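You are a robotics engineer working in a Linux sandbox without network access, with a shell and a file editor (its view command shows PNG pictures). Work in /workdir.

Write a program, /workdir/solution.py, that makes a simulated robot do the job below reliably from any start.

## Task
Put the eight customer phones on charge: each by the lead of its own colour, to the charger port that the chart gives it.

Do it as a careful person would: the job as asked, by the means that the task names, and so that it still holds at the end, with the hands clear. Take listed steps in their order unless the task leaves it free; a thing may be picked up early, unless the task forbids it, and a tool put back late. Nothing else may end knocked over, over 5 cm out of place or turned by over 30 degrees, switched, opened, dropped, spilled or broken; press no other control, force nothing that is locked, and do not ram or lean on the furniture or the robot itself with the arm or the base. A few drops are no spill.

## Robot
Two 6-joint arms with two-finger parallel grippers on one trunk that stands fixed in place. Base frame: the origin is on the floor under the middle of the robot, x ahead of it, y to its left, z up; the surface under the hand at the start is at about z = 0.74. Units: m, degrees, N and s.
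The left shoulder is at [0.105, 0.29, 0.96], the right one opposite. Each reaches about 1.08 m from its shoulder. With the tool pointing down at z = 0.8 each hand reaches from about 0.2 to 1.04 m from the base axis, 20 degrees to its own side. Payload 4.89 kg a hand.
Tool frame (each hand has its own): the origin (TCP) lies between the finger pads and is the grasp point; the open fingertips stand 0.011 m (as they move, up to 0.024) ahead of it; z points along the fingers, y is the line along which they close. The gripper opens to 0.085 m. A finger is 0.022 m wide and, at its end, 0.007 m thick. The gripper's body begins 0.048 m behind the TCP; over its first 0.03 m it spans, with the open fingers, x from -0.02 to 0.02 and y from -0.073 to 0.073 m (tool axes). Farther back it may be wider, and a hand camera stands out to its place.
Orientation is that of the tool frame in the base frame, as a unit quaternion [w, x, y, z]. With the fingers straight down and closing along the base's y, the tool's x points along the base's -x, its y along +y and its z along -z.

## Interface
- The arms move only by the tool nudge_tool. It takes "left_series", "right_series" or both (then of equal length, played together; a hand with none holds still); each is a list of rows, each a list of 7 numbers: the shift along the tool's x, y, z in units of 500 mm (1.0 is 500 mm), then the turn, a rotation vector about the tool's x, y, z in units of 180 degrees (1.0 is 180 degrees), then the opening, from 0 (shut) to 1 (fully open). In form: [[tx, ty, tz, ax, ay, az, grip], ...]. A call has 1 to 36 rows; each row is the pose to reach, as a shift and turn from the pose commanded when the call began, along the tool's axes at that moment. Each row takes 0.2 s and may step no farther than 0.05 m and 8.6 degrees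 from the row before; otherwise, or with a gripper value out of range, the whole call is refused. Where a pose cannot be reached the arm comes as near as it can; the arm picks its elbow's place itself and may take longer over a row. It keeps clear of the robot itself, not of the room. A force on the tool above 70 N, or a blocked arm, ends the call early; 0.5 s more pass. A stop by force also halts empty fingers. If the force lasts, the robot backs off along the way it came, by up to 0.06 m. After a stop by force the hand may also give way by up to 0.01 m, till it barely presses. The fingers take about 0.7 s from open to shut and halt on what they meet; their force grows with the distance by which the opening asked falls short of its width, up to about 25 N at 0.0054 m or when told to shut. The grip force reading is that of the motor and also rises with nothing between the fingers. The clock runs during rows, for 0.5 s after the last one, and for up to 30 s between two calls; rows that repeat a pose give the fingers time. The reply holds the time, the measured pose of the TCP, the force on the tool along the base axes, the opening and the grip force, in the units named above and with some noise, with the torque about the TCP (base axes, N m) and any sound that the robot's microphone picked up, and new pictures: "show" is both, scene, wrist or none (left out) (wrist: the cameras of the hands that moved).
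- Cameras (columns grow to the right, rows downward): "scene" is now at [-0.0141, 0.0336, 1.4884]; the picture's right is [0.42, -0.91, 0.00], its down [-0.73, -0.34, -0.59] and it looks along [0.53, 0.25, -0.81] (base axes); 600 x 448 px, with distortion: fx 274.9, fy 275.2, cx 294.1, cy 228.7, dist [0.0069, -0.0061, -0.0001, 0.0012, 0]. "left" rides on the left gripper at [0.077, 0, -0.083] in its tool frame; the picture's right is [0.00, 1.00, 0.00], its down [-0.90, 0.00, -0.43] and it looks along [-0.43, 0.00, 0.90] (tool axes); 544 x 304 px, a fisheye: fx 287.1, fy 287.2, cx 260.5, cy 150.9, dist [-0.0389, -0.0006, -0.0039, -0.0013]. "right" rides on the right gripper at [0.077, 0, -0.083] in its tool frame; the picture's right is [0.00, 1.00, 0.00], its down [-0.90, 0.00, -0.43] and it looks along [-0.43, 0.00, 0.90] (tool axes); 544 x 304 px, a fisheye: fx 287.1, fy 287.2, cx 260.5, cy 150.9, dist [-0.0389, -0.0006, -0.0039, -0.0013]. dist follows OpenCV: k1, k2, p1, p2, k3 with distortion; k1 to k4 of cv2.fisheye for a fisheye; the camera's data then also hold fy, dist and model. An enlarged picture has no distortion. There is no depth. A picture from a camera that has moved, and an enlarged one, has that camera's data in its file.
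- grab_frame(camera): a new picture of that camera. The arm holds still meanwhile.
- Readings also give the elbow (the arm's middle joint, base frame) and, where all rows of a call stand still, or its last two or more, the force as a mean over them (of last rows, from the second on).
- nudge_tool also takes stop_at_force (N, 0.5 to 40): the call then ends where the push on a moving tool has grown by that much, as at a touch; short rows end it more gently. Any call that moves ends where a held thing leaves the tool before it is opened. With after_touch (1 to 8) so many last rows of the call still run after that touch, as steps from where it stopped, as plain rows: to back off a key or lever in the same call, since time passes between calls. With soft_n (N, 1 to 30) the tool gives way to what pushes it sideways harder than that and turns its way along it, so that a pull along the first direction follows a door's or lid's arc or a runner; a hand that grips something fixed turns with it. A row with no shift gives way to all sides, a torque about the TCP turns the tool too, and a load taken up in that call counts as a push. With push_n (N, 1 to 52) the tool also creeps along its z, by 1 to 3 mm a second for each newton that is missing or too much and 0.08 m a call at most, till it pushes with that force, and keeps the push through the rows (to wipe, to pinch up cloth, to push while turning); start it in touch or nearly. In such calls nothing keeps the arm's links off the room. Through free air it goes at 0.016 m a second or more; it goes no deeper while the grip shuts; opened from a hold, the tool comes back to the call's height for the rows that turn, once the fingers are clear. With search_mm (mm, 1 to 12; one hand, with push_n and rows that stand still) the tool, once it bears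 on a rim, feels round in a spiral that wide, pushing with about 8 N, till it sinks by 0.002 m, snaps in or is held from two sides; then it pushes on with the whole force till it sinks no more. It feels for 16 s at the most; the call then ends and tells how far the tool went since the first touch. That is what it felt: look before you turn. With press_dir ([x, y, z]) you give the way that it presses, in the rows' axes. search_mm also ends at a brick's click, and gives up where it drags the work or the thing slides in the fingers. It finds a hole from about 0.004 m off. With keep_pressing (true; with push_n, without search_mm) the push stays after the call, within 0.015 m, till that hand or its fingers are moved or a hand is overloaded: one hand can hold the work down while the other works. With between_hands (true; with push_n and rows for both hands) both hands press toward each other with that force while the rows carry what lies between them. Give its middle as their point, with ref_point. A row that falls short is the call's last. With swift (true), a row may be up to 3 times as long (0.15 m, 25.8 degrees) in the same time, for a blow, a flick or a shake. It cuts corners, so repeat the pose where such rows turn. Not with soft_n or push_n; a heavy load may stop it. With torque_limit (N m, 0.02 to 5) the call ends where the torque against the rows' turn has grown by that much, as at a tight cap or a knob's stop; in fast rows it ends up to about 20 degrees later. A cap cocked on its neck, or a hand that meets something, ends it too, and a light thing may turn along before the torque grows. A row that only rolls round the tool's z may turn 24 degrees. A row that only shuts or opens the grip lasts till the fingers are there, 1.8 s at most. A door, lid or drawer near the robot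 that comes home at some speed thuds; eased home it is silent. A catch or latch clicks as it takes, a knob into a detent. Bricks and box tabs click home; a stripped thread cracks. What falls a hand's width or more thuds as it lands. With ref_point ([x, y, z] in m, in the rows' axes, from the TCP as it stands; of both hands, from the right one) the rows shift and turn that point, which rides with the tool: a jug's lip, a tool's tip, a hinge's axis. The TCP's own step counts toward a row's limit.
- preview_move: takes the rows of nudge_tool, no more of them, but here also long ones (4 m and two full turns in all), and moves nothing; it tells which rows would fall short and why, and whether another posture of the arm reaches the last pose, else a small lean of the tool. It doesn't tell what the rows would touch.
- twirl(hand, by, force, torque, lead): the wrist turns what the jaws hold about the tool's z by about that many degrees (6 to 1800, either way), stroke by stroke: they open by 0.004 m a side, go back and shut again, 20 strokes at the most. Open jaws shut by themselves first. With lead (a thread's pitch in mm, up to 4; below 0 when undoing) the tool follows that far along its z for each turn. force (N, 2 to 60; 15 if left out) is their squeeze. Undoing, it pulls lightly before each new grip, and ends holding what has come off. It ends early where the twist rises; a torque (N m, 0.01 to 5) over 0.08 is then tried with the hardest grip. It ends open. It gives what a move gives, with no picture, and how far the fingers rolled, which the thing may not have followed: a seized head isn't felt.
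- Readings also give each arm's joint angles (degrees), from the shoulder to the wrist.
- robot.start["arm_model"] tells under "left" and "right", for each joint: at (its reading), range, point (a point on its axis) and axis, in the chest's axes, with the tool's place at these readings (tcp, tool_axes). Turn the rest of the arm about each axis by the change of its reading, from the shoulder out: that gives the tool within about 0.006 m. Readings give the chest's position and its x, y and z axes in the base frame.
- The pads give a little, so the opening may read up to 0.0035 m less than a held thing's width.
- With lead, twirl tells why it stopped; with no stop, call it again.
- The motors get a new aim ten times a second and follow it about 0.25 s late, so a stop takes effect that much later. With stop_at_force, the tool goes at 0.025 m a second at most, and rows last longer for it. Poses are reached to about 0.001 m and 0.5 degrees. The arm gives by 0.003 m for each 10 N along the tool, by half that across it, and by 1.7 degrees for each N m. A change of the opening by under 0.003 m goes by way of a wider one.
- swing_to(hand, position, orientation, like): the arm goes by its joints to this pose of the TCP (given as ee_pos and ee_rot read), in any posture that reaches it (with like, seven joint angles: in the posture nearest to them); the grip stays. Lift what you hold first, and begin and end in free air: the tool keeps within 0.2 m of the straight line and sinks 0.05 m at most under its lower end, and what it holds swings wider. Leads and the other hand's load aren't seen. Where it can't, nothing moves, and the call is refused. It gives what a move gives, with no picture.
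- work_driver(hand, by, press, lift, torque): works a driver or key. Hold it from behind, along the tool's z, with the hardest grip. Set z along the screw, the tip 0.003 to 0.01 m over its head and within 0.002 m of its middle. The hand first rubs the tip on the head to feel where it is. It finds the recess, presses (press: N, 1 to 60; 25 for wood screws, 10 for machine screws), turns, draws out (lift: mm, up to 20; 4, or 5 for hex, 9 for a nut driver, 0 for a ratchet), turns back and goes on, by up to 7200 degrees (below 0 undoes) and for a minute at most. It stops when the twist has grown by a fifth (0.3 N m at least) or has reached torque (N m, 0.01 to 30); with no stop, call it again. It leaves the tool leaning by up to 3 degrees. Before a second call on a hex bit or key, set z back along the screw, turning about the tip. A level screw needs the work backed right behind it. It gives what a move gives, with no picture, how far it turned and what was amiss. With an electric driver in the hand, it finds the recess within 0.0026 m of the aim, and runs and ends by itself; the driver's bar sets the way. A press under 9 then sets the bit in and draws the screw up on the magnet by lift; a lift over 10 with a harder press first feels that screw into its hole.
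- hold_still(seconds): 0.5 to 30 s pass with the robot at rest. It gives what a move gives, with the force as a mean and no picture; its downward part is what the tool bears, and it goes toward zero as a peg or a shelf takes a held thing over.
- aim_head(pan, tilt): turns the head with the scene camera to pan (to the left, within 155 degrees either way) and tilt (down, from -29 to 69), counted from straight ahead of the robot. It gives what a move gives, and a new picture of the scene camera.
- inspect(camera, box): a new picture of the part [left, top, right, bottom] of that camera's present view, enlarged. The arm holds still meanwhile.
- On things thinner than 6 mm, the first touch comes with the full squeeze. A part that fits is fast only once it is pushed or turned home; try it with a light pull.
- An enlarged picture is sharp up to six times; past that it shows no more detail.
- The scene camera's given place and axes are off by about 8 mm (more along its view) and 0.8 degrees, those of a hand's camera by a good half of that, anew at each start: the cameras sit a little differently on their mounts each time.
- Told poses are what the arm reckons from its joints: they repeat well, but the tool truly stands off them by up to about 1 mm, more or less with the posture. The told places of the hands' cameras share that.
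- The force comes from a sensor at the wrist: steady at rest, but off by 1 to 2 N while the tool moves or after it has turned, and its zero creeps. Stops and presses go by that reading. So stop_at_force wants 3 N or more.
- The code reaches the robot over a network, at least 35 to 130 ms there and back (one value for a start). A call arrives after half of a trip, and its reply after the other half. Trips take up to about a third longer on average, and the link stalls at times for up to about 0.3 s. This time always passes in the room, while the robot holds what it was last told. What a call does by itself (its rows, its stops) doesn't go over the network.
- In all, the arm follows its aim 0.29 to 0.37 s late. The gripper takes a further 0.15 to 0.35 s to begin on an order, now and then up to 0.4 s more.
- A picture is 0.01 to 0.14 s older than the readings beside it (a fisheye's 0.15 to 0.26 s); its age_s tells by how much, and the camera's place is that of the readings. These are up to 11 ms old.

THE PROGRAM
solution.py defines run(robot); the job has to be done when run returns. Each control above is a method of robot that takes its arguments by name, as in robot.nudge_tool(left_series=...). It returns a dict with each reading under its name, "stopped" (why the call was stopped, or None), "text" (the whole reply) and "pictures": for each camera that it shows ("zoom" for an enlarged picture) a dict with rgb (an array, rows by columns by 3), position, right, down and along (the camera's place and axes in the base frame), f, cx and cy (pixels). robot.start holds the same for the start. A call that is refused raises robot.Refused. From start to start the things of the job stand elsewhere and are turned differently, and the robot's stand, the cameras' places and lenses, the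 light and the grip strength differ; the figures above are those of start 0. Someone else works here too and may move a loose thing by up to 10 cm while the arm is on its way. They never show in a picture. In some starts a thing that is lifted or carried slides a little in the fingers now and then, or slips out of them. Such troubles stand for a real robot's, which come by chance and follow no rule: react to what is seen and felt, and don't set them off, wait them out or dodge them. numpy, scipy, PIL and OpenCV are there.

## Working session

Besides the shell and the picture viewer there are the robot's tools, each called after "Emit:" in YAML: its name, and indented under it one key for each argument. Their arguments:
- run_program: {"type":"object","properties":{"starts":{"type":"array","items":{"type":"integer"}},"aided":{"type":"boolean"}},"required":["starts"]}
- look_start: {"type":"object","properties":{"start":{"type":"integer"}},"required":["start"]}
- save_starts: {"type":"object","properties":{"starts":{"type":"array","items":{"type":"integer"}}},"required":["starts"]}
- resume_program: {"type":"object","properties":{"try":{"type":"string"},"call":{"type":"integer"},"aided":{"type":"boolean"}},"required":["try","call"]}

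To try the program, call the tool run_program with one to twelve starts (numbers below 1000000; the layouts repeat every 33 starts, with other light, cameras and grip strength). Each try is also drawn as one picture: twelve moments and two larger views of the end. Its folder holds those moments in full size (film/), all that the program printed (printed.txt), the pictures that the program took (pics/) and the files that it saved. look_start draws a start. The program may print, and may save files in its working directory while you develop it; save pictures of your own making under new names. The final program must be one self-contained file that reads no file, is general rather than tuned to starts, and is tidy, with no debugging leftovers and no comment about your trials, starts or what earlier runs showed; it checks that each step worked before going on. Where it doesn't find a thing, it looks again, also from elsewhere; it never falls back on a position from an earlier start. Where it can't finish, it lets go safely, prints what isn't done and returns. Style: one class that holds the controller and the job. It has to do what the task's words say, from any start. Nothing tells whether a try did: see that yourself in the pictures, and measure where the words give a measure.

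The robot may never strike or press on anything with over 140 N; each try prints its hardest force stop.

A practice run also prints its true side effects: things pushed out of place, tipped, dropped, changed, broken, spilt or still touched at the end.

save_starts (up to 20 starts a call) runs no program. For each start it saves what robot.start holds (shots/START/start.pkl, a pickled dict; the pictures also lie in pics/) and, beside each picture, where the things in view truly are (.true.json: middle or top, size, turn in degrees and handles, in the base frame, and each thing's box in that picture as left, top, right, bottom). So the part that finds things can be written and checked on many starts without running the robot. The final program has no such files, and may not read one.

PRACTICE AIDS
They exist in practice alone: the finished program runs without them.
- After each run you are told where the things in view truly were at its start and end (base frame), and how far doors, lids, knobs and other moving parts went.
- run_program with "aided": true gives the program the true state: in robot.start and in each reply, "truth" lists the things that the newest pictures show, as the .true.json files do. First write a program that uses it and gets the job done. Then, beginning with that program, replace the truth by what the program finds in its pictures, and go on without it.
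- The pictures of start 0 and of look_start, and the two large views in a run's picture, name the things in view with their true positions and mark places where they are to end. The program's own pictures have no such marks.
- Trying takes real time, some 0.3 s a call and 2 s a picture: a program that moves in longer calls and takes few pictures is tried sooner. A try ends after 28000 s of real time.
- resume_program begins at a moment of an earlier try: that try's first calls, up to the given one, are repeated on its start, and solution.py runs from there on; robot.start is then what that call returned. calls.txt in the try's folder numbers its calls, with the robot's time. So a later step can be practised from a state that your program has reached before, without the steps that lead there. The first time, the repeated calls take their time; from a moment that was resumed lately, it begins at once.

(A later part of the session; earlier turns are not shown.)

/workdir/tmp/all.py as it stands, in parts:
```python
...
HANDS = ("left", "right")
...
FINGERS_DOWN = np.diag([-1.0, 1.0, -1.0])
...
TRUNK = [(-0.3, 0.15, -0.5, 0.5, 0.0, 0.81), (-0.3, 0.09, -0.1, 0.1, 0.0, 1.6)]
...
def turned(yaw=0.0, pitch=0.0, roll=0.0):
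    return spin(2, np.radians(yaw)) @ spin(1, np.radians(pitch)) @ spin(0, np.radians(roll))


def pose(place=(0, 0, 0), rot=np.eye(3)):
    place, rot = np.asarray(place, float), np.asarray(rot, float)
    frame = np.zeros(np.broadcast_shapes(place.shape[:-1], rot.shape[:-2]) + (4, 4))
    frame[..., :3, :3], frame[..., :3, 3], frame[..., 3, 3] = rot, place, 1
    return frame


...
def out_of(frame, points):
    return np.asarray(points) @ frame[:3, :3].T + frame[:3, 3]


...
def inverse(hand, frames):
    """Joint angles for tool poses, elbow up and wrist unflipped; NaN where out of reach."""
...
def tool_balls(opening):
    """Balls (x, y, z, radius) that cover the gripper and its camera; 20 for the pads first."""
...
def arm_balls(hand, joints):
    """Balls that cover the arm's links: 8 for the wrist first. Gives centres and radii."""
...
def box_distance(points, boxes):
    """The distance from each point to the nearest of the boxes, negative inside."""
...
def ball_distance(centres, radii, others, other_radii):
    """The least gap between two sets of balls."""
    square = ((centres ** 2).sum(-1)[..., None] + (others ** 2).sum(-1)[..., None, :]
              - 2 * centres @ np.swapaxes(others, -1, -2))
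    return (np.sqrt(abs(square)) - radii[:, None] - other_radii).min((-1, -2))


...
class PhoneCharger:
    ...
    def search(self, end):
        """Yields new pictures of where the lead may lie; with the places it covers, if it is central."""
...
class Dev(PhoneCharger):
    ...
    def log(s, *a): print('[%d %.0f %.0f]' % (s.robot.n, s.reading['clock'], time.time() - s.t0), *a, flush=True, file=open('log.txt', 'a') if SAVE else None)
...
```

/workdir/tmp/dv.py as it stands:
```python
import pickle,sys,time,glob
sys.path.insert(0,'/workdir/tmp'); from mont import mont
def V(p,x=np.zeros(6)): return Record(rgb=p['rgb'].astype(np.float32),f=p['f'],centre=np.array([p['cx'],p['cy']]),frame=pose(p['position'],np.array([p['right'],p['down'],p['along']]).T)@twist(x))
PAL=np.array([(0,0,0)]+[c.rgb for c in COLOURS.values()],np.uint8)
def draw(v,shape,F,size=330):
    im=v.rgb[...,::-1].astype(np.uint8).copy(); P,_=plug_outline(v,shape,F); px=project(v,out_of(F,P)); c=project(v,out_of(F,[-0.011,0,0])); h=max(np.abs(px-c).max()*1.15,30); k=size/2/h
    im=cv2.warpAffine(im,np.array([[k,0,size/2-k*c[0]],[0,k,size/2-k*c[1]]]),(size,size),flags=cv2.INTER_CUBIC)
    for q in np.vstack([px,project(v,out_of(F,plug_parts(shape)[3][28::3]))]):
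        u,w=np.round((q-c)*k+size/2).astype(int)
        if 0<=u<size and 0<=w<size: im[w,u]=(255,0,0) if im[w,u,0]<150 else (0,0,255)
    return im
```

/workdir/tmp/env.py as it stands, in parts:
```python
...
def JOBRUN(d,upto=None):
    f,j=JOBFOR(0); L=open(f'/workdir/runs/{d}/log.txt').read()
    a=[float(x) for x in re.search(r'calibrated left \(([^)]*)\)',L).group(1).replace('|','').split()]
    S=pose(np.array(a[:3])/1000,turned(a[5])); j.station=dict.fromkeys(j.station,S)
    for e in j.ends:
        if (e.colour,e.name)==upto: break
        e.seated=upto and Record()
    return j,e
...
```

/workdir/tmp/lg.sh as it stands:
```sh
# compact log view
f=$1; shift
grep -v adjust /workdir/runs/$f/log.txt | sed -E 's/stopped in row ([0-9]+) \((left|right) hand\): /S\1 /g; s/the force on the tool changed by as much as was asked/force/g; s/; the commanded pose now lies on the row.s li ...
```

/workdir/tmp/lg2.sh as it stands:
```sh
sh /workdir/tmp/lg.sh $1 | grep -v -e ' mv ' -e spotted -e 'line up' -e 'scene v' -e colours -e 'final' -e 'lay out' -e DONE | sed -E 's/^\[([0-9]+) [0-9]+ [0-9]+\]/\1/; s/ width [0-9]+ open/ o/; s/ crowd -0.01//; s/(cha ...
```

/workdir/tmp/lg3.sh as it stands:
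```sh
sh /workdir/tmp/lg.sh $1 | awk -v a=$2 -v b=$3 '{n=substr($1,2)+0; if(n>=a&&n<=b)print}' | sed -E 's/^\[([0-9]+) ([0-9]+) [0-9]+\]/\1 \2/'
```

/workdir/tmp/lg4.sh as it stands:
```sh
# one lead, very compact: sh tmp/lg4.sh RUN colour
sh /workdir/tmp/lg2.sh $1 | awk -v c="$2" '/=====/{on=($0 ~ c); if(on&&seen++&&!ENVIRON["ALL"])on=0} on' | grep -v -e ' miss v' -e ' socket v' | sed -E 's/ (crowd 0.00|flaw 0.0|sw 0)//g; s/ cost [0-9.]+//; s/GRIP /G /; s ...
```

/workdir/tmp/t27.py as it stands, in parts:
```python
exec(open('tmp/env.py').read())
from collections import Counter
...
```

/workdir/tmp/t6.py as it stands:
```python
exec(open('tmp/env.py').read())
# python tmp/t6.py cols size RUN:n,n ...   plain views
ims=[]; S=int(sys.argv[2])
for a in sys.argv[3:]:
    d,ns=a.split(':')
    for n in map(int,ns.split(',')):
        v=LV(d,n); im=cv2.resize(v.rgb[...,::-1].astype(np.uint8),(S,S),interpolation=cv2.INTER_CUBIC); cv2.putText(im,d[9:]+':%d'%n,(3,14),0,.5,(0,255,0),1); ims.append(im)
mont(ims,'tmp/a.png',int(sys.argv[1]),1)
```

Emit:
run_program:
  starts: [25,124,157,58,91,190]

```text
start 25: the program ran to its end; ended at 806 s after 477 calls; force stops 0; side effects: wj purple lead a is still touched; picture: runs/016_start25/film.png
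truly, at the start (base frame, m): red lead middle [0.793, 0.502, 0.743]; red charger plug middle [0.725, 0.421, 0.745], turned -30.0 degrees; red phone plug middle [0.788, 0.4, 0.744], turned 9.0 degrees; blue lead middle [0.736, 0.439, 0.742]; blue phone plug middle [0.758, 0.343, 0.744], turned 131.0 degrees; yellow lead middle [0.407, 0.436, 0.744]; yellow charger plug middle [0.455, 0.348, 0.744], turned 37.0 degrees; yellow phone plug middle [0.485, 0.368, 0.745], turned -141.0 degrees; green lead middle [0.379, 0.446, 0.744]; green charger plug middle [0.339, 0.353, 0.745], turned -8.0 degrees; green phone plug middle [0.378, 0.344, 0.745], turned -102.0 degrees; white lead middle [0.334, 0.005, 0.742]; white charger plug middle [0.357, 0.103, 0.744], turned -24.0 degrees; white phone plug middle [0.392, 0.087, 0.744], turned 57.0 degrees; orange lead middle [0.676, -0.047, 0.76]; orange charger plug middle [0.672, 0.039, 0.744], turned -4.0 degrees
truly, at the end (base frame, m): red lead middle [0.795, 0.499, 0.742]; red charger plug middle [0.746, 0.409, 0.744], turned -19.0 degrees; red phone plug middle [0.788, 0.4, 0.744], turned 58.0 degrees; blue lead middle [0.278, 0.332, 0.746]; blue phone plug middle [0.237, 0.182, 0.745], turned -142.0 degrees; yellow lead middle [0.586, 0.277, 0.892]; yellow charger plug middle [0.529, 0.217, 0.815], turned -90.0 degrees; yellow phone plug middle [0.638, 0.253, 0.873], turned -64.0 degrees; green lead middle [0.574, 0.257, 0.885]; green charger plug middle [0.528, 0.249, 0.814], turned -90.0 degrees; green phone plug middle [0.639, 0.221, 0.893], turned -95.0 degrees; white lead middle [0.333, 0.005, 0.742]; white charger plug middle [0.357, 0.103, 0.744], turned -24.0 degrees; white phone plug middle [0.392, 0.087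, 0.744], turned 56.0 degrees; orange lead middle [0.568, 0.07, 0.788]; orange charger plug middle [0.65, 0.05, 0.749], turned -115.0 degrees
The green lead: its plug did not go into the socket.
The green lead: no free way for the arm.
The green lead: no free way for the arm.
The blue lead: the fingers did not close on it.
The blue lead: the fingers did not close on it.
The blue lead: the fingers did not close on it.
The blue lead: the fingers did not close on it.
The blue lead: the fingers did not close on it.
The blue lead: the fingers did not close on it.
The blue lead: the fingers did not close on it.
The blue lead: the fingers did not close on it.
The blue lead: the fingers did not close on it.
The blue lead: the fingers did not close on it.
The blue lead: the fingers did not close on it.
The purple lead: the arm did not arrive (it fell short).
END seated 4 pics 129 real 1071 RIDER:grch RIDER:grch MISS:grch T:its_plug_did_not T:no_free_way_for T:no_free_way_for MISS:grch CABLE:blch lay:blca CABLE:blch CABLE:blch lay:blph T:the_fingers_did_not T:the_fingers_did_not T:the_fingers_did_not T:the_fingers_did_not T:the_fingers_did_not T:the_fingers_did_not T:the_fingers_did_not T:the_fingers_did_not T:the_fingers_did_not T:the_fingers_did_not T:the_fingers_did_not T:the_arm_did_not CABLE:puch lay:puca lay:puph TIMEOUT

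start 124: the program ran to its end; ended at 485 s after 254 calls; force stops 0; side effects: none; picture: runs/016_start124/film.png
truly, at the start (base frame, m): red lead middle [0.793, 0.502, 0.743]; red charger plug middle [0.725, 0.421, 0.745], turned -30.0 degrees; red phone plug middle [0.788, 0.4, 0.744], turned 9.0 degrees; blue lead middle [0.736, 0.439, 0.742]; blue charger plug middle [0.717, 0.337, 0.744], turned 1.0 degrees; blue phone plug middle [0.758, 0.343, 0.744], turned 131.0 degrees; yellow lead middle [0.407, 0.436, 0.744]; yellow charger plug middle [0.455, 0.348, 0.744], turned 37.0 degrees; yellow phone plug middle [0.485, 0.368, 0.745], turned -141.0 degrees; green lead middle [0.379, 0.446, 0.744]; green charger plug middle [0.339, 0.353, 0.745], turned -8.0 degrees; green phone plug middle [0.378, 0.344, 0.745], turned -102.0 degrees; white lead middle [0.334, 0.005, 0.742]; white charger plug middle [0.357, 0.103, 0.744], turned -24.0 degrees; white phone plug middle [0.392, 0.087, 0.744], turned 57.0 degrees; orange lead middle [0.676, -0.047, 0.76]
truly, at the end (base frame, m): red lead middle [0.794, 0.501, 0.742]; red charger plug middle [0.741, 0.412, 0.744], turned -20.0 degrees; red phone plug middle [0.788, 0.4, 0.744], turned 68.0 degrees; blue lead middle [0.603, 0.334, 0.878]; blue charger plug middle [0.528, 0.309, 0.813], turned 90.0 degrees; blue phone plug middle [0.638, 0.289, 0.897], turned -88.0 degrees; yellow lead middle [0.61, 0.255, 0.871]; yellow charger plug middle [0.528, 0.218, 0.814], turned -90.0 degrees; yellow phone plug middle [0.637, 0.254, 0.874], turned -133.0 degrees; green lead middle [0.577, 0.24, 0.876]; green charger plug middle [0.528, 0.249, 0.815], turned -91.0 degrees; green phone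 plug middle [0.638, 0.221, 0.893], turned 89.0 degrees; white lead middle [0.306, -0.01, 0.742]; white charger plug middle [0.351, 0.09, 0.744], turned -30.0 degrees; white phone plug middle [0.363, 0.059, 0.744], turned 59.0 degrees; orange lead middle [0.668, -0.046, 0.757]
END seated 8 pics 64 real 640 RIDER:grch lay:yeph CABLE:blch lay:blca CABLE:puch lay:puca

start 157: the program ran to its end; ended at 451 s after 252 calls; force stops 0; side effects: none; picture: runs/016_start157/film.png
truly, at the start (base frame, m): red lead middle [0.792, 0.503, 0.743]; red charger plug middle [0.725, 0.422, 0.745], turned -30.0 degrees; red phone plug middle [0.788, 0.4, 0.744], turned 10.0 degrees; blue lead middle [0.735, 0.439, 0.742]; blue charger plug middle [0.717, 0.337, 0.744], turned 1.0 degrees; blue phone plug middle [0.758, 0.343, 0.744], turned 131.0 degrees; yellow lead middle [0.407, 0.436, 0.744]; yellow charger plug middle [0.455, 0.348, 0.744], turned 37.0 degrees; yellow phone plug middle [0.485, 0.369, 0.745], turned -141.0 degrees; green lead middle [0.379, 0.446, 0.744]; green charger plug middle [0.339, 0.354, 0.745], turned -8.0 degrees; green phone plug middle [0.377, 0.344, 0.745], turned -102.0 degrees; white lead middle [0.333, 0.005, 0.742]; white charger plug middle [0.357, 0.103, 0.744], turned -24.0 degrees; white phone plug middle [0.392, 0.087, 0.744], turned 57.0 degrees; orange lead middle [0.676, -0.046, 0.76]
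truly, at the end (base frame, m): red lead middle [0.792, 0.501, 0.742]; red charger plug middle [0.738, 0.413, 0.744], turned -21.0 degrees; red phone plug middle [0.788, 0.4, 0.744], turned 77.0 degrees; blue lead middle [0.597, 0.328, 0.879]; blue charger plug middle [0.528, 0.309, 0.815], turned 90.0 degrees; blue phone plug middle [0.638, 0.289, 0.897], turned -92.0 degrees; yellow lead middle [0.618, 0.237, 0.85]; yellow charger plug middle [0.528, 0.218, 0.814], turned -92.0 degrees; yellow phone plug middle [0.638, 0.255, 0.873], turned -142.0 degrees; green lead middle [0.577, 0.235, 0.883]; green charger plug middle [0.528, 0.249, 0.813], turned -90.0 degrees; green phone plug middle [0.638, 0.221, 0.893], turned 93.0 degrees; white lead middle [0.334, 0.005, 0.742]; white charger plug middle [0.357, 0.103, 0.744], turned -24.0 degrees; white phone plug middle [0.392, 0.087, 0.744], turned 63.0 degrees; orange lead middle [0.676, -0.047, 0.759]
END seated 8 pics 63 real 601 RIDER:grch RIDER:grch CABLE:blch lay:blca CABLE:puch lay:puca

start 58: the program ran to its end; ended at 566 s after 306 calls; force stops 0; side effects: none; picture: runs/016_start58/film.png
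truly, at the start (base frame, m): red lead middle [0.793, 0.502, 0.743]; red charger plug middle [0.725, 0.421, 0.745], turned -30.0 degrees; red phone plug middle [0.788, 0.4, 0.744], turned 9.0 degrees; blue lead middle [0.736, 0.439, 0.742]; blue charger plug middle [0.717, 0.337, 0.744], turned 1.0 degrees; blue phone plug middle [0.758, 0.343, 0.744], turned 131.0 degrees; yellow lead middle [0.407, 0.436, 0.744]; yellow charger plug middle [0.455, 0.348, 0.744], turned 37.0 degrees; yellow phone plug middle [0.485, 0.368, 0.745], turned -141.0 degrees; green lead middle [0.379, 0.446, 0.744]; green charger plug middle [0.339, 0.353, 0.745], turned -8.0 degrees; green phone plug middle [0.378, 0.344, 0.745], turned -102.0 degrees; white lead middle [0.334, 0.005, 0.742]; white charger plug middle [0.357, 0.103, 0.744], turned -24.0 degrees; white phone plug middle [0.392, 0.087, 0.744], turned 57.0 degrees; orange lead middle [0.676, -0.047, 0.76]
truly, at the end (base frame, m): red lead middle [0.782, 0.49, 0.742]; red charger plug middle [0.772, 0.385, 0.744], turned 3.0 degrees; red phone plug middle [0.796, 0.397, 0.744], turned 43.0 degrees; blue lead middle [0.601, 0.35, 0.904]; blue charger plug middle [0.528, 0.309, 0.813], turned -90.0 degrees; blue phone plug middle [0.638, 0.289, 0.897], turned -91.0 degrees; yellow lead middle [0.614, 0.253, 0.872]; yellow charger plug middle [0.528, 0.219, 0.814], turned -91.0 degrees; yellow phone plug middle [0.638, 0.255, 0.875], turned -77.0 degrees; green lead middle [0.596, 0.262, 0.895]; green charger plug middle [0.528, 0.249, 0.813], turned 92.0 degrees; green phone plug middle [0.638, 0.221, 0.893], turned 88.0 degrees; white lead middle [0.331, -0.001, 0.742]; white charger plug middle [0.357, 0.103, 0.744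], turned -25.0 degrees; white phone plug middle [0.394, 0.072, 0.744], turned 78.0 degrees; orange lead middle [0.674, -0.047, 0.758]
END seated 8 pics 75 real 746 RIDER:grch UNPLUG:yech CABLE:blch lay:blca lay:blph CABLE:puch lay:puca

start 91: the program ran to its end; ended at 481 s after 241 calls; force stops 0; side effects: none; picture: runs/016_start91/film.png
truly, at the start (base frame, m): red lead middle [0.793, 0.502, 0.743]; red charger plug middle [0.725, 0.421, 0.745], turned -30.0 degrees; red phone plug middle [0.788, 0.4, 0.744], turned 9.0 degrees; blue lead middle [0.736, 0.439, 0.742]; blue charger plug middle [0.717, 0.337, 0.744], turned 1.0 degrees; blue phone plug middle [0.758, 0.343, 0.744], turned 131.0 degrees; yellow lead middle [0.407, 0.436, 0.744]; yellow charger plug middle [0.455, 0.348, 0.744], turned 37.0 degrees; yellow phone plug middle [0.485, 0.368, 0.745], turned -141.0 degrees; green lead middle [0.379, 0.446, 0.744]; green charger plug middle [0.339, 0.353, 0.745], turned -8.0 degrees; green phone plug middle [0.378, 0.344, 0.745], turned -102.0 degrees; white lead middle [0.334, 0.005, 0.742]; white charger plug middle [0.357, 0.103, 0.744], turned -24.0 degrees; white phone plug middle [0.392, 0.087, 0.744], turned 57.0 degrees; orange lead middle [0.676, -0.047, 0.76]
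truly, at the end (base frame, m): red lead middle [0.794, 0.501, 0.742]; red charger plug middle [0.737, 0.413, 0.744], turned -23.0 degrees; red phone plug middle [0.788, 0.4, 0.744], turned 68.0 degrees; blue lead middle [0.598, 0.314, 0.866]; blue charger plug middle [0.528, 0.307, 0.815], turned 90.0 degrees; blue phone plug middle [0.638, 0.289, 0.897], turned -95.0 degrees; yellow lead middle [0.605, 0.246, 0.872]; yellow charger plug middle [0.528, 0.219, 0.814], turned -89.0 degrees; yellow phone plug middle [0.64, 0.254, 0.875], turned 180.0 degrees; green lead middle [0.572, 0.233, 0.866]; green charger plug middle [0.528, 0.249, 0.814], turned -89.0 degrees; green phone plug middle [0.638, 0.221, 0.893], turned 92.0 degrees; white lead middle [0.334, 0.005, 0.742]; white charger plug middle [0.357, 0.103, 0.744], turned -24.0 degrees; white phone plug middle [0.392, 0.087, 0.744], turned 57.0 degrees; orange lead middle [0.66, -0.043, 0.757]
END seated 8 pics 61 real 713 RIDER:grch MISS:grch MISS:grch CABLE:blch lay:blca CABLE:puch lay:puca

start 190: the program ran to its end; ended at 503 s after 289 calls; force stops 0; side effects: none; picture: runs/016_start190/film.png
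truly, at the start (base frame, m): red lead middle [0.793, 0.502, 0.743]; red charger plug middle [0.725, 0.421, 0.745], turned -30.0 degrees; red phone plug middle [0.788, 0.4, 0.744], turned 9.0 degrees; blue lead middle [0.736, 0.439, 0.742]; blue charger plug middle [0.717, 0.337, 0.744], turned 1.0 degrees; blue phone plug middle [0.758, 0.343, 0.744], turned 131.0 degrees; yellow lead middle [0.407, 0.436, 0.744]; yellow charger plug middle [0.455, 0.348, 0.744], turned 37.0 degrees; yellow phone plug middle [0.485, 0.368, 0.745], turned -141.0 degrees; green lead middle [0.379, 0.446, 0.744]; green charger plug middle [0.339, 0.353, 0.745], turned -8.0 degrees; green phone plug middle [0.378, 0.344, 0.745], turned -102.0 degrees; white lead middle [0.334, 0.005, 0.742]; white charger plug middle [0.357, 0.103, 0.744], turned -24.0 degrees; white phone plug middle [0.392, 0.087, 0.744], turned 57.0 degrees; orange lead middle [0.676, -0.047, 0.76]
truly, at the end (base frame, m): red lead middle [0.792, 0.501, 0.742]; red charger plug middle [0.734, 0.414, 0.744], turned -23.0 degrees; red phone plug middle [0.788, 0.4, 0.744], turned 77.0 degrees; blue lead middle [0.586, 0.319, 0.868]; blue charger plug middle [0.527, 0.309, 0.814], turned 91.0 degrees; blue phone plug middle [0.638, 0.289, 0.897], turned -89.0 degrees; yellow lead middle [0.607, 0.258, 0.845]; yellow charger plug middle [0.528, 0.219, 0.814], turned -90.0 degrees; yellow phone plug middle [0.638, 0.255, 0.873], turned -106.0 degrees; green lead middle [0.586, 0.274, 0.894]; green charger plug middle [0.528, 0.249, 0.813], turned 90.0 degrees; green phone plug middle [0.638, 0.221, 0.893], turned 91.0 degrees; white lead middle [0.334, 0.005, 0.742]; white charger plug middle [0.357, 0.103, 0.744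], turned -24.0 degrees; white phone plug middle [0.392, 0.087, 0.744], turned 30.0 degrees; orange lead middle [0.679, -0.048, 0.759]
The green lead: no free way for the arm.
END seated 8 pics 72 real 691 RIDER:grch T:no_free_way_for CABLE:blch lay:blca CABLE:puch lay:puca lay:puph
```

```bash
cd /workdir; for a in "25 green" "25 blue" "25 purple" "91 green" "190 green"; do set -- $a; echo "## $a"; ALL=1 sh tmp/lg4.sh 016_start$1 $2 | cut -c1-220 | head -19; done
```

```text
## 25 green
102 ===== green
106 m34 (-204 110 4.8 | 91 1 -24) .97
108 m35 (-204 110 4.8 | 92 1 -24) .97 ; G d1 s42 x1 flaw 4.4 k-24
115 hv36 .91 ; F6(-21)
125 hv38 .38
125 TROUBLE its plug did not go into the socket
135 m40 (-232 -13 5.8 | -157 10 -45) .86
137 m41 (-232 -12 5.8 | -157 10 -45) .86 ; G d1 s42 x1 k-45
143 hv42 .91
143 TROUBLE no free way for the arm
153 m44 (-225 238 8.9 | 129 0 -78) .83 ; G d1 s42 x1 crowd .01 k-79
157 TROUBLE no free way for the arm
167 m46 (-193 217 23 | -27 -57 85) .39 ; G None ; sv [-.23 .25] 47
173 m49 (-202 227 12 | 96 -1 -23) .48 ; G None
177 m51 (-202 228 6.9 | 96 0 58) .95
179 m52 (-202 228 7.4 | 96 -0 58) .93 ; G d0 s85 x1 flaw 2.7 k50
192 m54 (-191 260 4.9 | 109 1 -3) .72
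192 m54 (-193 259 5.1 | 109 0 -7) .49
194 m55 (-190 260 4.4 | 109 1 -5) .72
## 25 blue
235 ===== blue ; sv [.19 .21] 64 ; G cable left d0 s85 x-1 crowd .02 flaw 1.5 k0 sw -15 ; sv [-.1 .09] 65 ; GRIP None ; GRIP None ; sv [.05 .13] 66 ; GRIP None ; sv [-.09 .21] 67 ; sv [.05 .12
262 m71 (-100 -123 4.6 | -152 8 20) .88 ; G d0 s79 x-1 k11
269 RELEASE (-199 11 9.6 | -129 -0 -0) ; sv [-.07 .18] 72
277 m74 (-24 303 4.3 | 35 -0 -2) .92
279 m75 (-24 304 3.9 | 35 0 0) .92 ; G d0 s65 x-1 flaw .6 k0
292 m77 (-130 264 3.7 | 61 10 2) .94 ; G d1 s30 x1 k2
295 TROUBLE the fingers did not close on it ; sv [-.14 .24] 78
303 m80 (-130 263 4.0 | 61 10 -1) .93
305 m81 (-130 263 3.9 | 61 10 -1) .92 ; G d1 s30 x1 k-1
308 TROUBLE the fingers did not close on it ; sv [-.15 .24] 82
316 m84 (-130 264 3.5 | 61 10 1) .96
318 m85 (-130 264 3.6 | 61 10 1) .94 ; G d1 s30 x1 k1
321 TROUBLE the fingers did not close on it ; sv [-.15 .23] 86
329 m88 (-129 264 3.9 | 62 11 2) .94 ; G d1 s30 x1 k2
332 TROUBLE the fingers did not close on it ; sv [-.14 .24] 89
340 m91 (-130 264 3.4 | 61 10 -0) .95
342 m92 (-130 264 3.4 | 61 10 0) .93 ; G d1 s30 x1 k0
345 TROUBLE the fingers did not close on it ; sv [-.15 .24] 93
353 m95 (-130 264 3.3 | 61 10 1) .92 ; G d1 s30 x1 k1
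## 25 purple
422 ===== purple
423 TROUBLE the arm did not arrive (it fell short) ; sv [-.16 .21] 116 ; sv [-.09 .21] 117 ; sv [-.22 .24] 118 ; sv [-.19 .] 119 ; sv [.19 .21] 120 ; sv [-.08 -.24] 121 ; sv [ .11 -.29] 122 
455 m125 (-176 92 4.1 | 138 0 -25) .92 ; G d0 s85 x1 flaw 3.9 k-25
462 RELEASE (-144 119 9.4 | -138 0 0) ; sv [.02 .26] 126
470 m128 (114 348 3.5 | 75 1 -2) .87 ; G d1 s50 x1 flaw .9 k-2
477 hv129 .95
477 TIMEOUT
477 END seated 4 pics 129 real 1071 RIDER:grch RIDER:grch MISS:grch T:its_plug_did_not T:no_free_way_for T:no_free_way_for MISS:grch CABLE:blch lay:blca CABLE:blch CABLE:blch lay:blph T:the_fingers_did_not T:the_fingers
## 91 green
84 ===== green
88 m28 (-240 126 3.5 | 170 18 -1) .94
90 m29 (-240 126 3.6 | 170 18 -1) .91 ; G d1 s42 x1 k-1
96 hv30 .96 ; F5(-20)
105 hv32 .94 ; F5(-19)
114 hv34 .94 ; T3(.1) ; sv [-.19 .01] 35
126 m37 (-118 83 4.7 | 138 18 37) .90 ; G d1 s58 x1 k37
132 hv38 .82 ; T2(-.2)
## 190 green
84 ===== green
88 m29 (-189 78 9.1 | 179 -1 -92) .83
90 m30 (-189 78 8.9 | 179 -0 -93) .85 ; G d1 s42 x1 k-93
94 TROUBLE no free way for the arm
104 m32 (-211 181 5.5 | 147 0 -136) .92
106 m33 (-211 181 6.2 | 147 -0 -136) .87 ; G d0 s85 x1 flaw .9 k-136
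119 m35 (-104 245 4.8 | 138 0 177) .90
121 m36 (-104 245 4.8 | 138 0 177) .89 ; G d1 s58 x1 k177
128 hv37 .92 ; T3(.5) ; sv [-.19 .01] 38
140 m40 (-144 -15 5.2 | -142 0 44) .91
142 m41 (-144 -15 5.3 | -142 0 44) .88 ; G d1 s50 x1 flaw .1 k44
148 hv42 .93 ; T2(-.4)
```

```bash
cd /workdir && sh tmp/lg3.sh 016_start25 292 296 | cut -c1-150; sh tmp/lg3.sh 016_start25 422 424 | cut -c1-250; sh tmp/lg3.sh 016_start91 96 102 | cut -c1-210;sh tmp/lg3.sh 016_start91 105 108 | cut -c1-150; sh tmp/lg3.sh 016_start91 114 117 | cut -c1-150; python tmp/t6.py 4 400 016_start25:36,37,42,66,77,78 016_start91:30,31
```

```text
292 554 measured [76, 77] (-130.1 264.4 3.7 | 61 10 2) 0.94
292 554 GRIP charger left direct 1 slope 30 side 1 width 17 open 31 crowd 0.00 flaw 0.0 skew 2 sw 0 cost 3.3
293 555 mv l 2 (-143.2 239.4 42.3 | -118 49 0) err [-0.9 -2.8 2.3] F [-0.2 -0.2 1.5] w 31.2 left hand out of reach, approached as far as the arm can: 
294 556 mv l 4 (-143.1 239.4 41.3 | -118 50 0) err [-0.8 -2.8 17.3] F [-0.6 0. 0.6] w 31.2 left hand out of reach, approached as far as the arm can: r
295 558 mv l 1 (-143.1 239.5 41.3 | -118 50 0) err [-0. 0.1 0. ] F [-0.6 -0.1 0.6] w 0.0 
295 558 TROUBLE RuntimeError: the fingers did not close on it
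296 559 mv l 1 (-143.1 239.5 41.3 | -118 50 0) err [-0. 0.1 0. ] F [-0.6 -0.3 0.5] w 24.8 
422 712 scene v115
422 712 ===== purple
423 714 mv l 14 (-157.0 212.2 85.1 | -119 50 0) err [ 3.5 460.3 -205.1] F [-0.7 -0.3 1.1] w 85.2 left hand out of reach, approached as far as the arm can: row 1 (row 1: the arm would meet the robot's body; short by 0.038 m a
423 714 TROUBLE RuntimeError: the arm did not arrive (it fell short)
424 715 mv l 2 (-157.0 212.3 85.1 | -119 50 0) err [ 11.8 21.4 -38.7] F [-0.7 -0.3 1.1] w 85.2 left hand out of reach, approached as far as the arm can: row 1 (row 1: the arm would meet the robot's body; short by 0.023 m and
96 179 hold v30 (0.3 -0.6 1.3 | 1.5 -2.1 -0.7) 0.96 0.96 n1
97 181 mv l 5 (-16.7 44.2 101.6 | 1 -44 -1) err [ 0. -0.6 0.9] F [-0.6 -0.5 1. ] w 16.8 
98 183 mv l 16 (-16.3 46.8 100.3 | 1 -44 -1) err [-0. 1.6 18.5] F [0.6 0.3 1.3] w 16.8 S9 force
99 184 mv l 3 (-16.0 44.5 99.9 | 1 -44 -1) err [ 0.3 -0.7 0.7] F [-0.5 1.3 4.1] w 17.2 
100 201 mv l 3 (-16.0 43.8 99.7 | 2 -44 -1) err [ 0.3 -1.4 0.5] F [-0.7 2.4 6.6] w 17.2 went: [-0.0002, -0.0008, -0.0003]
101 203 mv l 4 (-16.1 43.1 109.4 | 1 -44 -1) err [-0.1 -0.7 -2.3] F [ 0.1 0.5 -1.7] w 17.2 
101 203 PUSH False calls 5 (-20.0 1.6 -0.5 | -0.0 -0.3 -0.1)
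102 203 miss v31
105 209 hold v32 (0.2 -0.2 0.2 | 0.4 0.0 0.1) 0.94 0.94 n1
106 210 mv l 5 (-15.9 44.6 100.9 | 1 -44 -1) err [-0.7 0.2 -0.1] F [ 0.3 -0.4 1.2] w 16.8 
107 213 mv l 16 (-14.8 43.3 99.9 | 1 -44 -1) err [-0.6 -0.9 17.9] F [-0.1 -1. 3.4] w 16.8 S9 force
108 214 mv l 3 (-14.2 45.0 100.0 | 1 -44 -1) err [0. 0.8 0.5] F [-0.4 -1.1 3.4] w 16.8 
114 239 hold v34 (-0.5 -0.0 0.2 | 0.1 0.0 0.3) 0.94 0.94 n1
115 241 mv l 5 (-17.7 43.7 101.0 | 2 -44 -1) err [-0.1 -0.5 0.6] F [0.3 0.1 1.3] w 16.8 
116 244 mv l 15 (-16.8 44.4 93.4 | 1 -44 -0) err [ 0.3 -0.3 11.9] F [ 1.6 0. -0.9] w 16.8 S11 force
117 247 mv l 13 (-17.1 44.3 88.8 | 2 -45 -1) err [-0.3 -0.1 14.3] F [1.8 0.1 3.2] w 16.8 heard: snap S13 force
117 247 PUSH True calls 3 (0.1 -0.2 -0.8 | -0.5 0.5 0.1)
```

View /workdir/tmp/a.png

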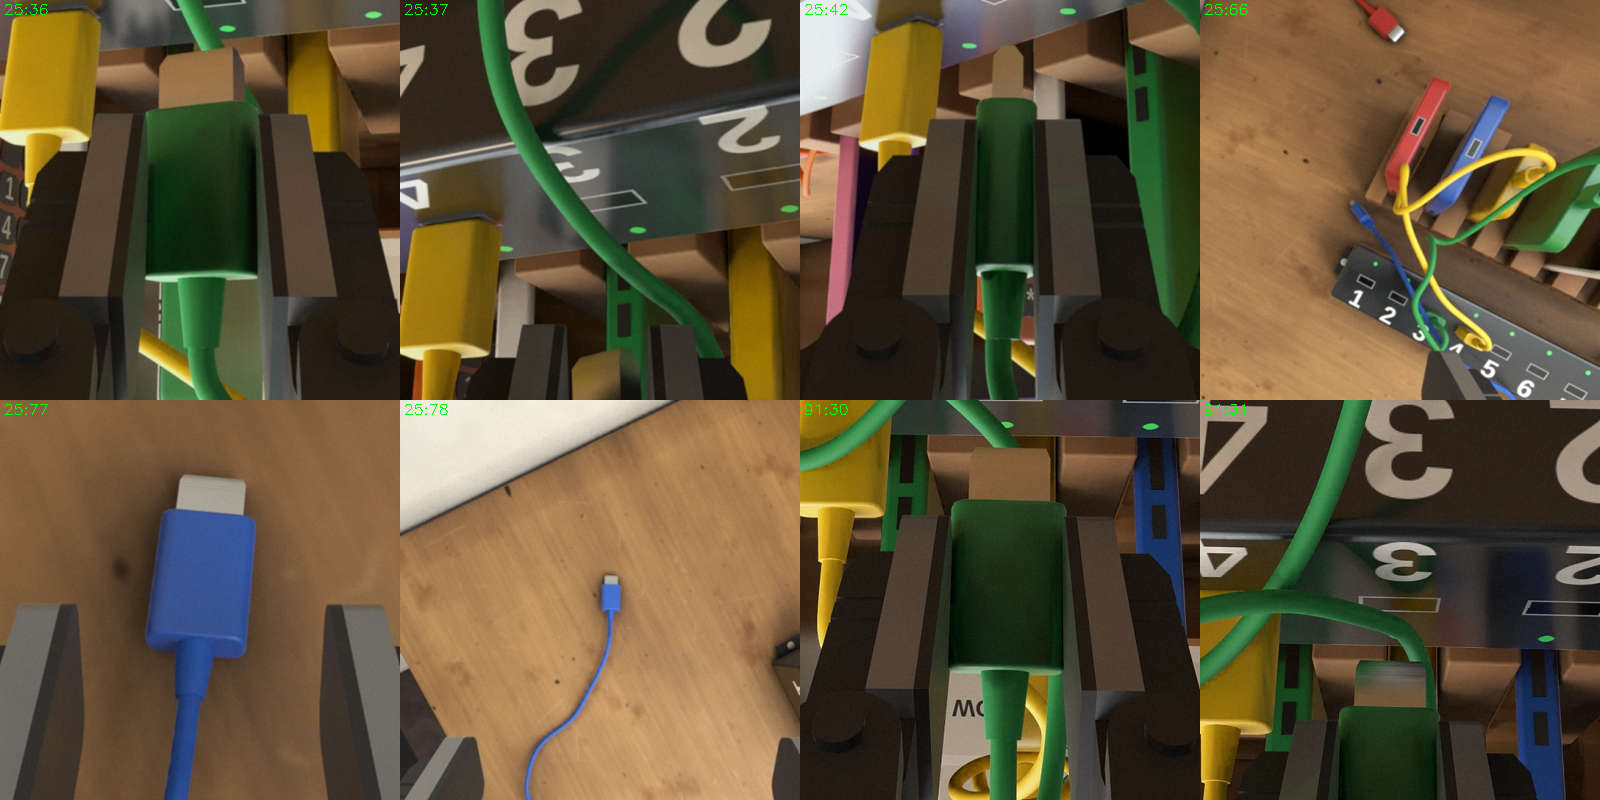

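```bash
cd /workdir && grep -h "out of reach" runs/01[3-6]_*/log.txt | wc -l; grep -l "out of reach" runs/01[3-6]_*/log.txt; grep -h "out of reach" runs/016_start25/log.txt | head -1 | cut -c100-520;  grep -h "out of reach" runs/016_start25/log.txt | tail -2 | cut -c1-420; sed -n 75,110p src/a_geom.py; sed -n '/^def arm_balls/,/^def box_at/p' src/a_geom.py | head -50
```

```text
33
runs/013_start114/log.txt
runs/013_start124/log.txt
runs/014_start25/log.txt
runs/015_start154/log.txt
runs/015_start162/log.txt
runs/016_start25/log.txt
.2 left hand out of reach, approached as far as the arm can: row 2 (row 2: the arm would meet the robot's body; short by 0.004 m and 1.0 degrees)
[423 714 950]   mv l 14 (-157.0 212.2 85.1 | -119 50 0) err [   3.5  460.3 -205.1] F [-0.7 -0.3  1.1] w 85.2 left hand out of reach, approached as far as the arm can: row 1 (row 1: the arm would meet the robot's body; short by 0.038 m and 6.0 degrees)
[424 715 950]   mv l 2 (-157.0 212.3 85.1 | -119 50 0) err [ 11.8  21.4 -38.7] F [-0.7 -0.3  1.1] w 85.2 left hand out of reach, approached as far as the arm can: row 1 (row 1: the arm would meet the robot's body; short by 0.023 m and 0.0 degrees)

# The right arm; the left one is its mirror image.
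ARM_BASE = np.array([0.06, -0.42, 0.96])
UPPER_ARM, FOREARM, WRIST_SIDE, WRIST_AHEAD, TOOL_LENGTH = 0.425, 0.392, 0.134, 0.1, 0.2421
JOINT_LOW = np.radians([-165, -90, 9, -60, 18, -171])
JOINT_HIGH = np.radians([165, 108, 158, 268, 162, 171])
MIRROR = np.diag([1.0, -1.0, 1.0])
FINGERS_DOWN = np.diag([-1.0, 1.0, -1.0])
FULL_OPENING = 0.085
FINGER_TIP, FINGER_HALF, FINGER_THICK = 0.0232, 0.011, 0.0075
SLOPES = (30, 35, 42, 50, 58, 65, 72, 79, 85, 90, 96, 102, 108, 113, 118, 125, 135)
HAND_CAMERA = np.array([0.077, 0.0, -0.083])
HAND_CAMERA_AXES = np.array([[0.0, -0.903, -0.4297], [1.0, 0.0, 0.0], [0.0, -0.4297, 0.903]])
TRUNK = [(-0.3, 0.15, -0.5, 0.5, 0.0, 0.81), (-0.3, 0.09, -0.1, 0.1, 0.0, 1.6)]
PARKED = {"left": (0.38, 0.38, 1.38), "right": (0.42, -0.36, 1.2)}


# ---------------------------------------------------------------- geometry and kinematics

def unit(v):
    return v / np.linalg.norm(v, axis=-1, keepdims=True)


def bearing_of(v):
    return np.degrees(np.arctan2(v[1], v[0])) % 360


def spin(axis, angle):
    """Rotation matrices about a coordinate axis, by angles in radians."""
    angle = np.asarray(angle, float)
    i, j = (axis + 1) % 3, (axis + 2) % 3
    rot = np.zeros(angle.shape + (3, 3))
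    rot[..., axis, axis] = 1
    rot[..., i, i] = rot[..., j, j] = np.cos(angle)
    rot[..., j, i] = np.sin(angle)
    rot[..., i, j] = -np.sin(angle)
def arm_balls(hand, joints):
    """Balls that cover the arm's links: 8 for the wrist first. Gives centres and radii."""
    q1, q2, q3, q4 = np.moveaxis(joints[..., :4], -1, 0)
    base = spin(2, q1)
    side = base[..., 1]
    upper, fore, ahead = ((base @ spin(1, q))[..., 2]
                          for q in (q2, q2 + q3, q2 + q3 - q4 + np.pi / 2))
    elbow = UPPER_ARM * upper + 0.007 * side
    wrist = elbow + FOREARM * fore
    balls = [(wrist + s * side, 0.044) for s in (-0.018, 0.02, 0.055, 0.09)]
    balls += [(wrist + 0.127 * side + s * ahead, 0.044) for s in (-0.018, 0.02, 0.05, 0.08)]
    balls += [(elbow + s * fore, 0.044) for s in np.linspace(0.06, 0.35, 7)]
    balls += [(elbow + s * side, 0.062) for s in (0.015, 0.08, 0.145)]
    balls += [(0.138 * side + s * upper, 0.062) for s in np.linspace(0, 0.36, 6)]
    balls += [(0.07 * side, 0.065)] + [(0 * side - s * UP, 0.075) for s in (0, 0.07, 0.14)]
    centres = np.stack([centre for centre, _ in balls], -2) + ARM_BASE
    return centres @ MIRROR if hand == "left" else centres, np.array([r for _, r in balls])


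def box_distance(points, boxes):
    """The distance from each point to the nearest of the boxes, negative inside."""
    x, y, z = np.moveaxis(np.asarray(points, np.float32), -1, 0).copy()
    nearest = np.ones_like(x)
    for x0, x1, y0, y1, z0, z1 in np.asarray(boxes, np.float32):
        gaps = np.maximum(x0 - x, x - x1), np.maximum(y0 - y, y - y1), np.maximum(z0 - z, z - z1)
        outside = np.sqrt(sum(np.maximum(gap, 0) ** 2 for gap in gaps))
        nearest = np.minimum(nearest, outside + np.minimum(np.maximum.reduce(gaps), 0))
    return nearest


def ball_distance(centres, radii, others, other_radii):
    """The least gap between two sets of balls."""
    square = ((centres ** 2).sum(-1)[..., None] + (others ** 2).sum(-1)[..., None, :]
              - 2 * centres @ np.swapaxes(others, -1, -2))
    return (np.sqrt(abs(square)) - radii[:, None] - other_radii).min((-1, -2))


def box_at(point, half_x, half_y, below, above):
```

```bash
cd /workdir && cat > tmp/t28.py <<'E'
exec(open('tmp/env.py').read())
names=['pad']*20+['fing']*10+['body']*6+['cam']*2+['conn']*2+['wrist']*8+['fore']*7+['elbow']*3; an=['up']*6+['sh']+['base']*3
for f in sorted(glob.glob('runs/0%s_*/log.txt'%sys.argv[1])):
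    seen=set()
    for l in open(f):
        if 'out of reach' in l:
            m=re.search(r'\[(\d+).*mv (\w) (\d+) \(([^)]*)\) err (\[[^]]*\]).*can: (.*)',l); a=[float(x) for x in m[4].replace('|','').split()]
            if (k:=round(a[0]/30)) in seen: continue
            seen.add(k); j,_=JOBRUN(f[5:-8]); h=HANDS[m[2]=='r']; F=j.station[h]@pose(np.array(a[:3])/1000,turned(*a[3:])@FINGERS_DOWN)
            q=inverse(h,F); b=tool_balls(.03); A,r=arm_balls(h,q); P=np.vstack([out_of(F,b[:,:3]),A[:18]]); R=np.r_[b[:,3],r[:18]]
            d=box_distance(P,TRUNK)-R; G=np.linalg.norm(P[:48,None]-A[18:],axis=-1)-R[:48,None]-r[18:]; i,k=np.unravel_index(G.argmin(),G.shape)
            print(f[5:-8],m[1],m[2],m[3],m[4],m[5],'q',np.degrees(q).round(),'trunk',names[d.argmin()],round(d.min()*1000),P[d.argmin()].round(2),'arm',names[i],an[k],round(G.min()*1000),m[6][:130])
E
python tmp/t28.py '1[3-6]'
```

```text
013_start114 827 l 32 71.2 -153.9 190.5 | 35 -58 5 [ 1.3 -0.7  1.8] q [ 37.  32. 106. 157. 146.  65.] trunk elbow 25 [0.15 0.16 1.32] arm wrist up 259 row 31 (row 31: the arm would meet the robot's body; short by 0.002 m and 3.0 degrees) stops so far: 5, the hardest at 83 N
013_start124 570 l 19 84.6 -141.2 211.3 | 44 -71 2 [-4.8 -0.5  1.8] q [ 41.  38.  97. 142. 161.  82.] trunk elbow 14 [0.16 0.13 1.29] arm wrist up 271 row 18 (row 18: the arm would meet the robot's body; short by 0.004 m and 2.0 degrees)
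014_start25 203 l 3 -82.6 76.4 133.5 | -3 -44 0 [15.2  0.4 -6.1] q [  1.  16. 160. 219.  89.  -1.] trunk wrist 118 [0.19 0.28 0.97] arm wrist up 24 row 3 (row 3: the arm would meet the robot's body; short by 0.017 m and 0.0 degrees)
015_start154 469 l 3 27.3 -188.2 191.1 | 47 -72 -7 [24.4 18.9 -9. ] q [ 42.  48.  88. 162. 160.  65.] trunk elbow 42 [0.19 0.1  1.24] arm wrist up 285 row 2 (row 2: the arm would meet the robot's body; short by 0.031 m and 3.0 degrees)
015_start162 470 l 19 86.1 -141.4 210.9 | 46 -71 1 [-2.4  0.7  1.4] q [ 41.  38.  96. 139. 161.  84.] trunk elbow 14 [0.16 0.13 1.29] arm wrist up 271 row 18 (row 18: the arm would meet the robot's body; short by 0.003 m and 1.0 degrees)
016_start25 293 l 2 -143.2 239.4 42.3 | -118 49 0 [-0.9 -2.8  2.3] q [   1.   46.  157.  231.  132. -129.] trunk wrist 44 [0.19 0.28 0.89] arm wrist base 34 row 2 (row 2: the arm would meet the robot's body; short by 0.004 m and 1.0 degrees)
```

```bash
cd /workdir && cat > tmp/t29.py <<'E'
exec(open('tmp/env.py').read())
rows=[]
for f in sorted(glob.glob('runs/01[3-9]_*/log.txt')):
    j,_=JOBRUN(f[5:-8])
    for l in open(f):
        if m:=re.search(r'\[(\d+).*mv (\w) (\d+) \(([^)]*)\)',l):
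            a=[float(x) for x in m[4].replace('|','').split()]; h=HANDS[m[2]=='r']; F=j.station[h]@pose(np.array(a[:3])/1000,turned(*a[3:])@FINGERS_DOWN)
            q=inverse(h,F); b=tool_balls(.03); A,r=arm_balls(h,q); T=out_of(F,b[:,:3]); P=np.vstack([T,A[:8]]); R=np.r_[b[:,3],r[:8]]
            rows.append(('out of reach' in l,*np.degrees(q),1000*np.linalg.norm(A[17,:2]),1000*A[17,2],1000*ball_distance(P,R,A[-3:],r[-3:]),1000*ball_distance(P,R,A[18:-3],r[18:-3]),1000*ball_distance(T[:38],b[:38,3],A[:3],r[:3]),1000*(box_distance(P,TRUNK)-R).min()))
X=np.array(rows); X=X[np.isfinite(X).all(1)]; print(len(X))
for k,nm in ((7,'elbow r'),(9,'base'),(10,'upper'),(11,'tool-wrist1'),(12,'trunk')):
    print(nm); Y=X[np.argsort(X[:,k])]; _,i=np.unique((Y[:,[0,k]]*[1,.5]).round(),axis=0,return_index=True); print(Y[np.sort(i)][:6].round().astype(int))
E
python tmp/t29.py
```

```text
14434
elbow r
[[   0   51   54   64   71   88   12  171 1207  492  302   30  135]
 [   0   51   56   57   65   88   12  174 1196  515  310   30  151]
 [   0   53   68   37  108   86  -64  176 1118  649  322   29  258]
 [   0   53   71   41  133  136  -43  177 1098  642  323    9  238]
 [   0   49   55   31   95   67  112  180 1205  663  325   27  312]
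 [   0   49   55  101  212  116  141  183 1204  391  236   33   94]]
base
[[   1    1   16  160  219   89   -1  318 1369   29   24   30  118]
 [   0    7   31  160  215  135 -123  355 1324   29   24   27   79]
 [   1    2   46  158  233  133 -129  446 1253   29   41   28   41]
 [   0    5   40  159  224  134 -125  399 1287   31   32   27   57]
 [   1    7   32  159  216  135 -123  361 1320   31   26   27   77]
 [   0    7   30  159  212  136 -121  348 1328   33   26   27   83]]
upper
[[   0    3   51  155  266   90   -1  455 1230   42    7   30   30]
 [   0   13   43  156  260  106   15  369 1272   45   13   32   36]
 [   0   -5   42  156  260   85    0  463 1274   47   14   29   64]
 [   0   27   40  157  255  116  -12  284 1287   40   15   33   43]
 [   0   25   37  158  252  113    7  285 1301   42   19   33   52]
 [   0  -28    5  158  170   60  104  344 1384   38   22   26  158]]
tool-wrist1
[[   0   16   36  125  143  145  -27  330 1304  262  200   -4  214]
 [   0   20   42   77   77  141  -39  329 1275  488  289    0  449]
 [   0   11   24  135  119  139  -42  312 1347  178  156    3  156]
 [   0   19   30  123  133  144  -22  297 1326  274  206    3  237]
 [   0   29   36  120  129  140  -56  263 1305  291  216    6  194]
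 [   0   40   46   98  163  162   71  224 1257  419  275    7  213]]
trunk
[[   0   35   51  137  249  123   17  264 1228  158  108   32    9]
 [   0   33   47  141  224  132  -33  269 1250  136  137   22   13]
 [   0   37   48  153  238  120 -162  249 1243   55   64   34   14]
 [   0   36   19  152  144  130  -52  231 1362   82   61   22   15]
 [   0   47   17  145  170  124   76  230 1367  127  102   32   18]
 [   0   36   15  152  139  130  -52  241 1371   84   63   22   19]]
```

```bash
cd /workdir && cat >> tmp/t29.py <<'E'
print('---')
def U(Y,k,n): Y=Y[np.argsort(k(Y))]; _,i=np.unique((Y[:,[0,5,6]]*[1,.25,.1]).round(),axis=0,return_index=True); print(Y[np.sort(i)][:n,:9].round().astype(int))
U(X[(X[:,6]>40)&(X[:,6]<110)],lambda Y:-Y[:,5],12); U(X[X[:,8]>1262],lambda Y:Y[:,7],8)
E
python tmp/t29.py | sed -n '/^---/,$p'
```

```text
---
[[   0   40   46   98  162  162   70  223 1257]
 [   0   40   46   98  163  162   71  224 1257]
 [   1   40   44   98  159  161   73  218 1264]
 [   1   41   38   96  139  161   84  207 1293]
 [   0   34   48   86  161  161   61  265 1245]
 [   0   40   40  108  179  160   45  213 1284]
 [   0   33   46  103  184  159   52  262 1256]
 [   0   38   50   86  161  158   61  244 1235]
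 [   0   33   49   97  186  158   48  271 1238]
 [   0   30   49  101  193  158   44  291 1239]
 [   0   39   42  117  174  155   74  219 1278]
 [   0   38   34  100  145  155   78  218 1311]]
[[   0  -33  -29  126   96   78   43  184 1332]
 [   0  -32  -28  126   96   80   54  186 1334]
 [   0  -34  -26  123   84   80   69  191 1343]
 [   0  -30  -28  128  102   75  124  191 1335]
 [   0  -33  -25  129  107   66  -20  195 1345]
 [   0  -28  -30  131  113   86  154  195 1327]
 [   0  -46  -24  128  108   69   92  196 1348]
 [   0  -41  -24  130  114   62  -70  196 1349]]
```

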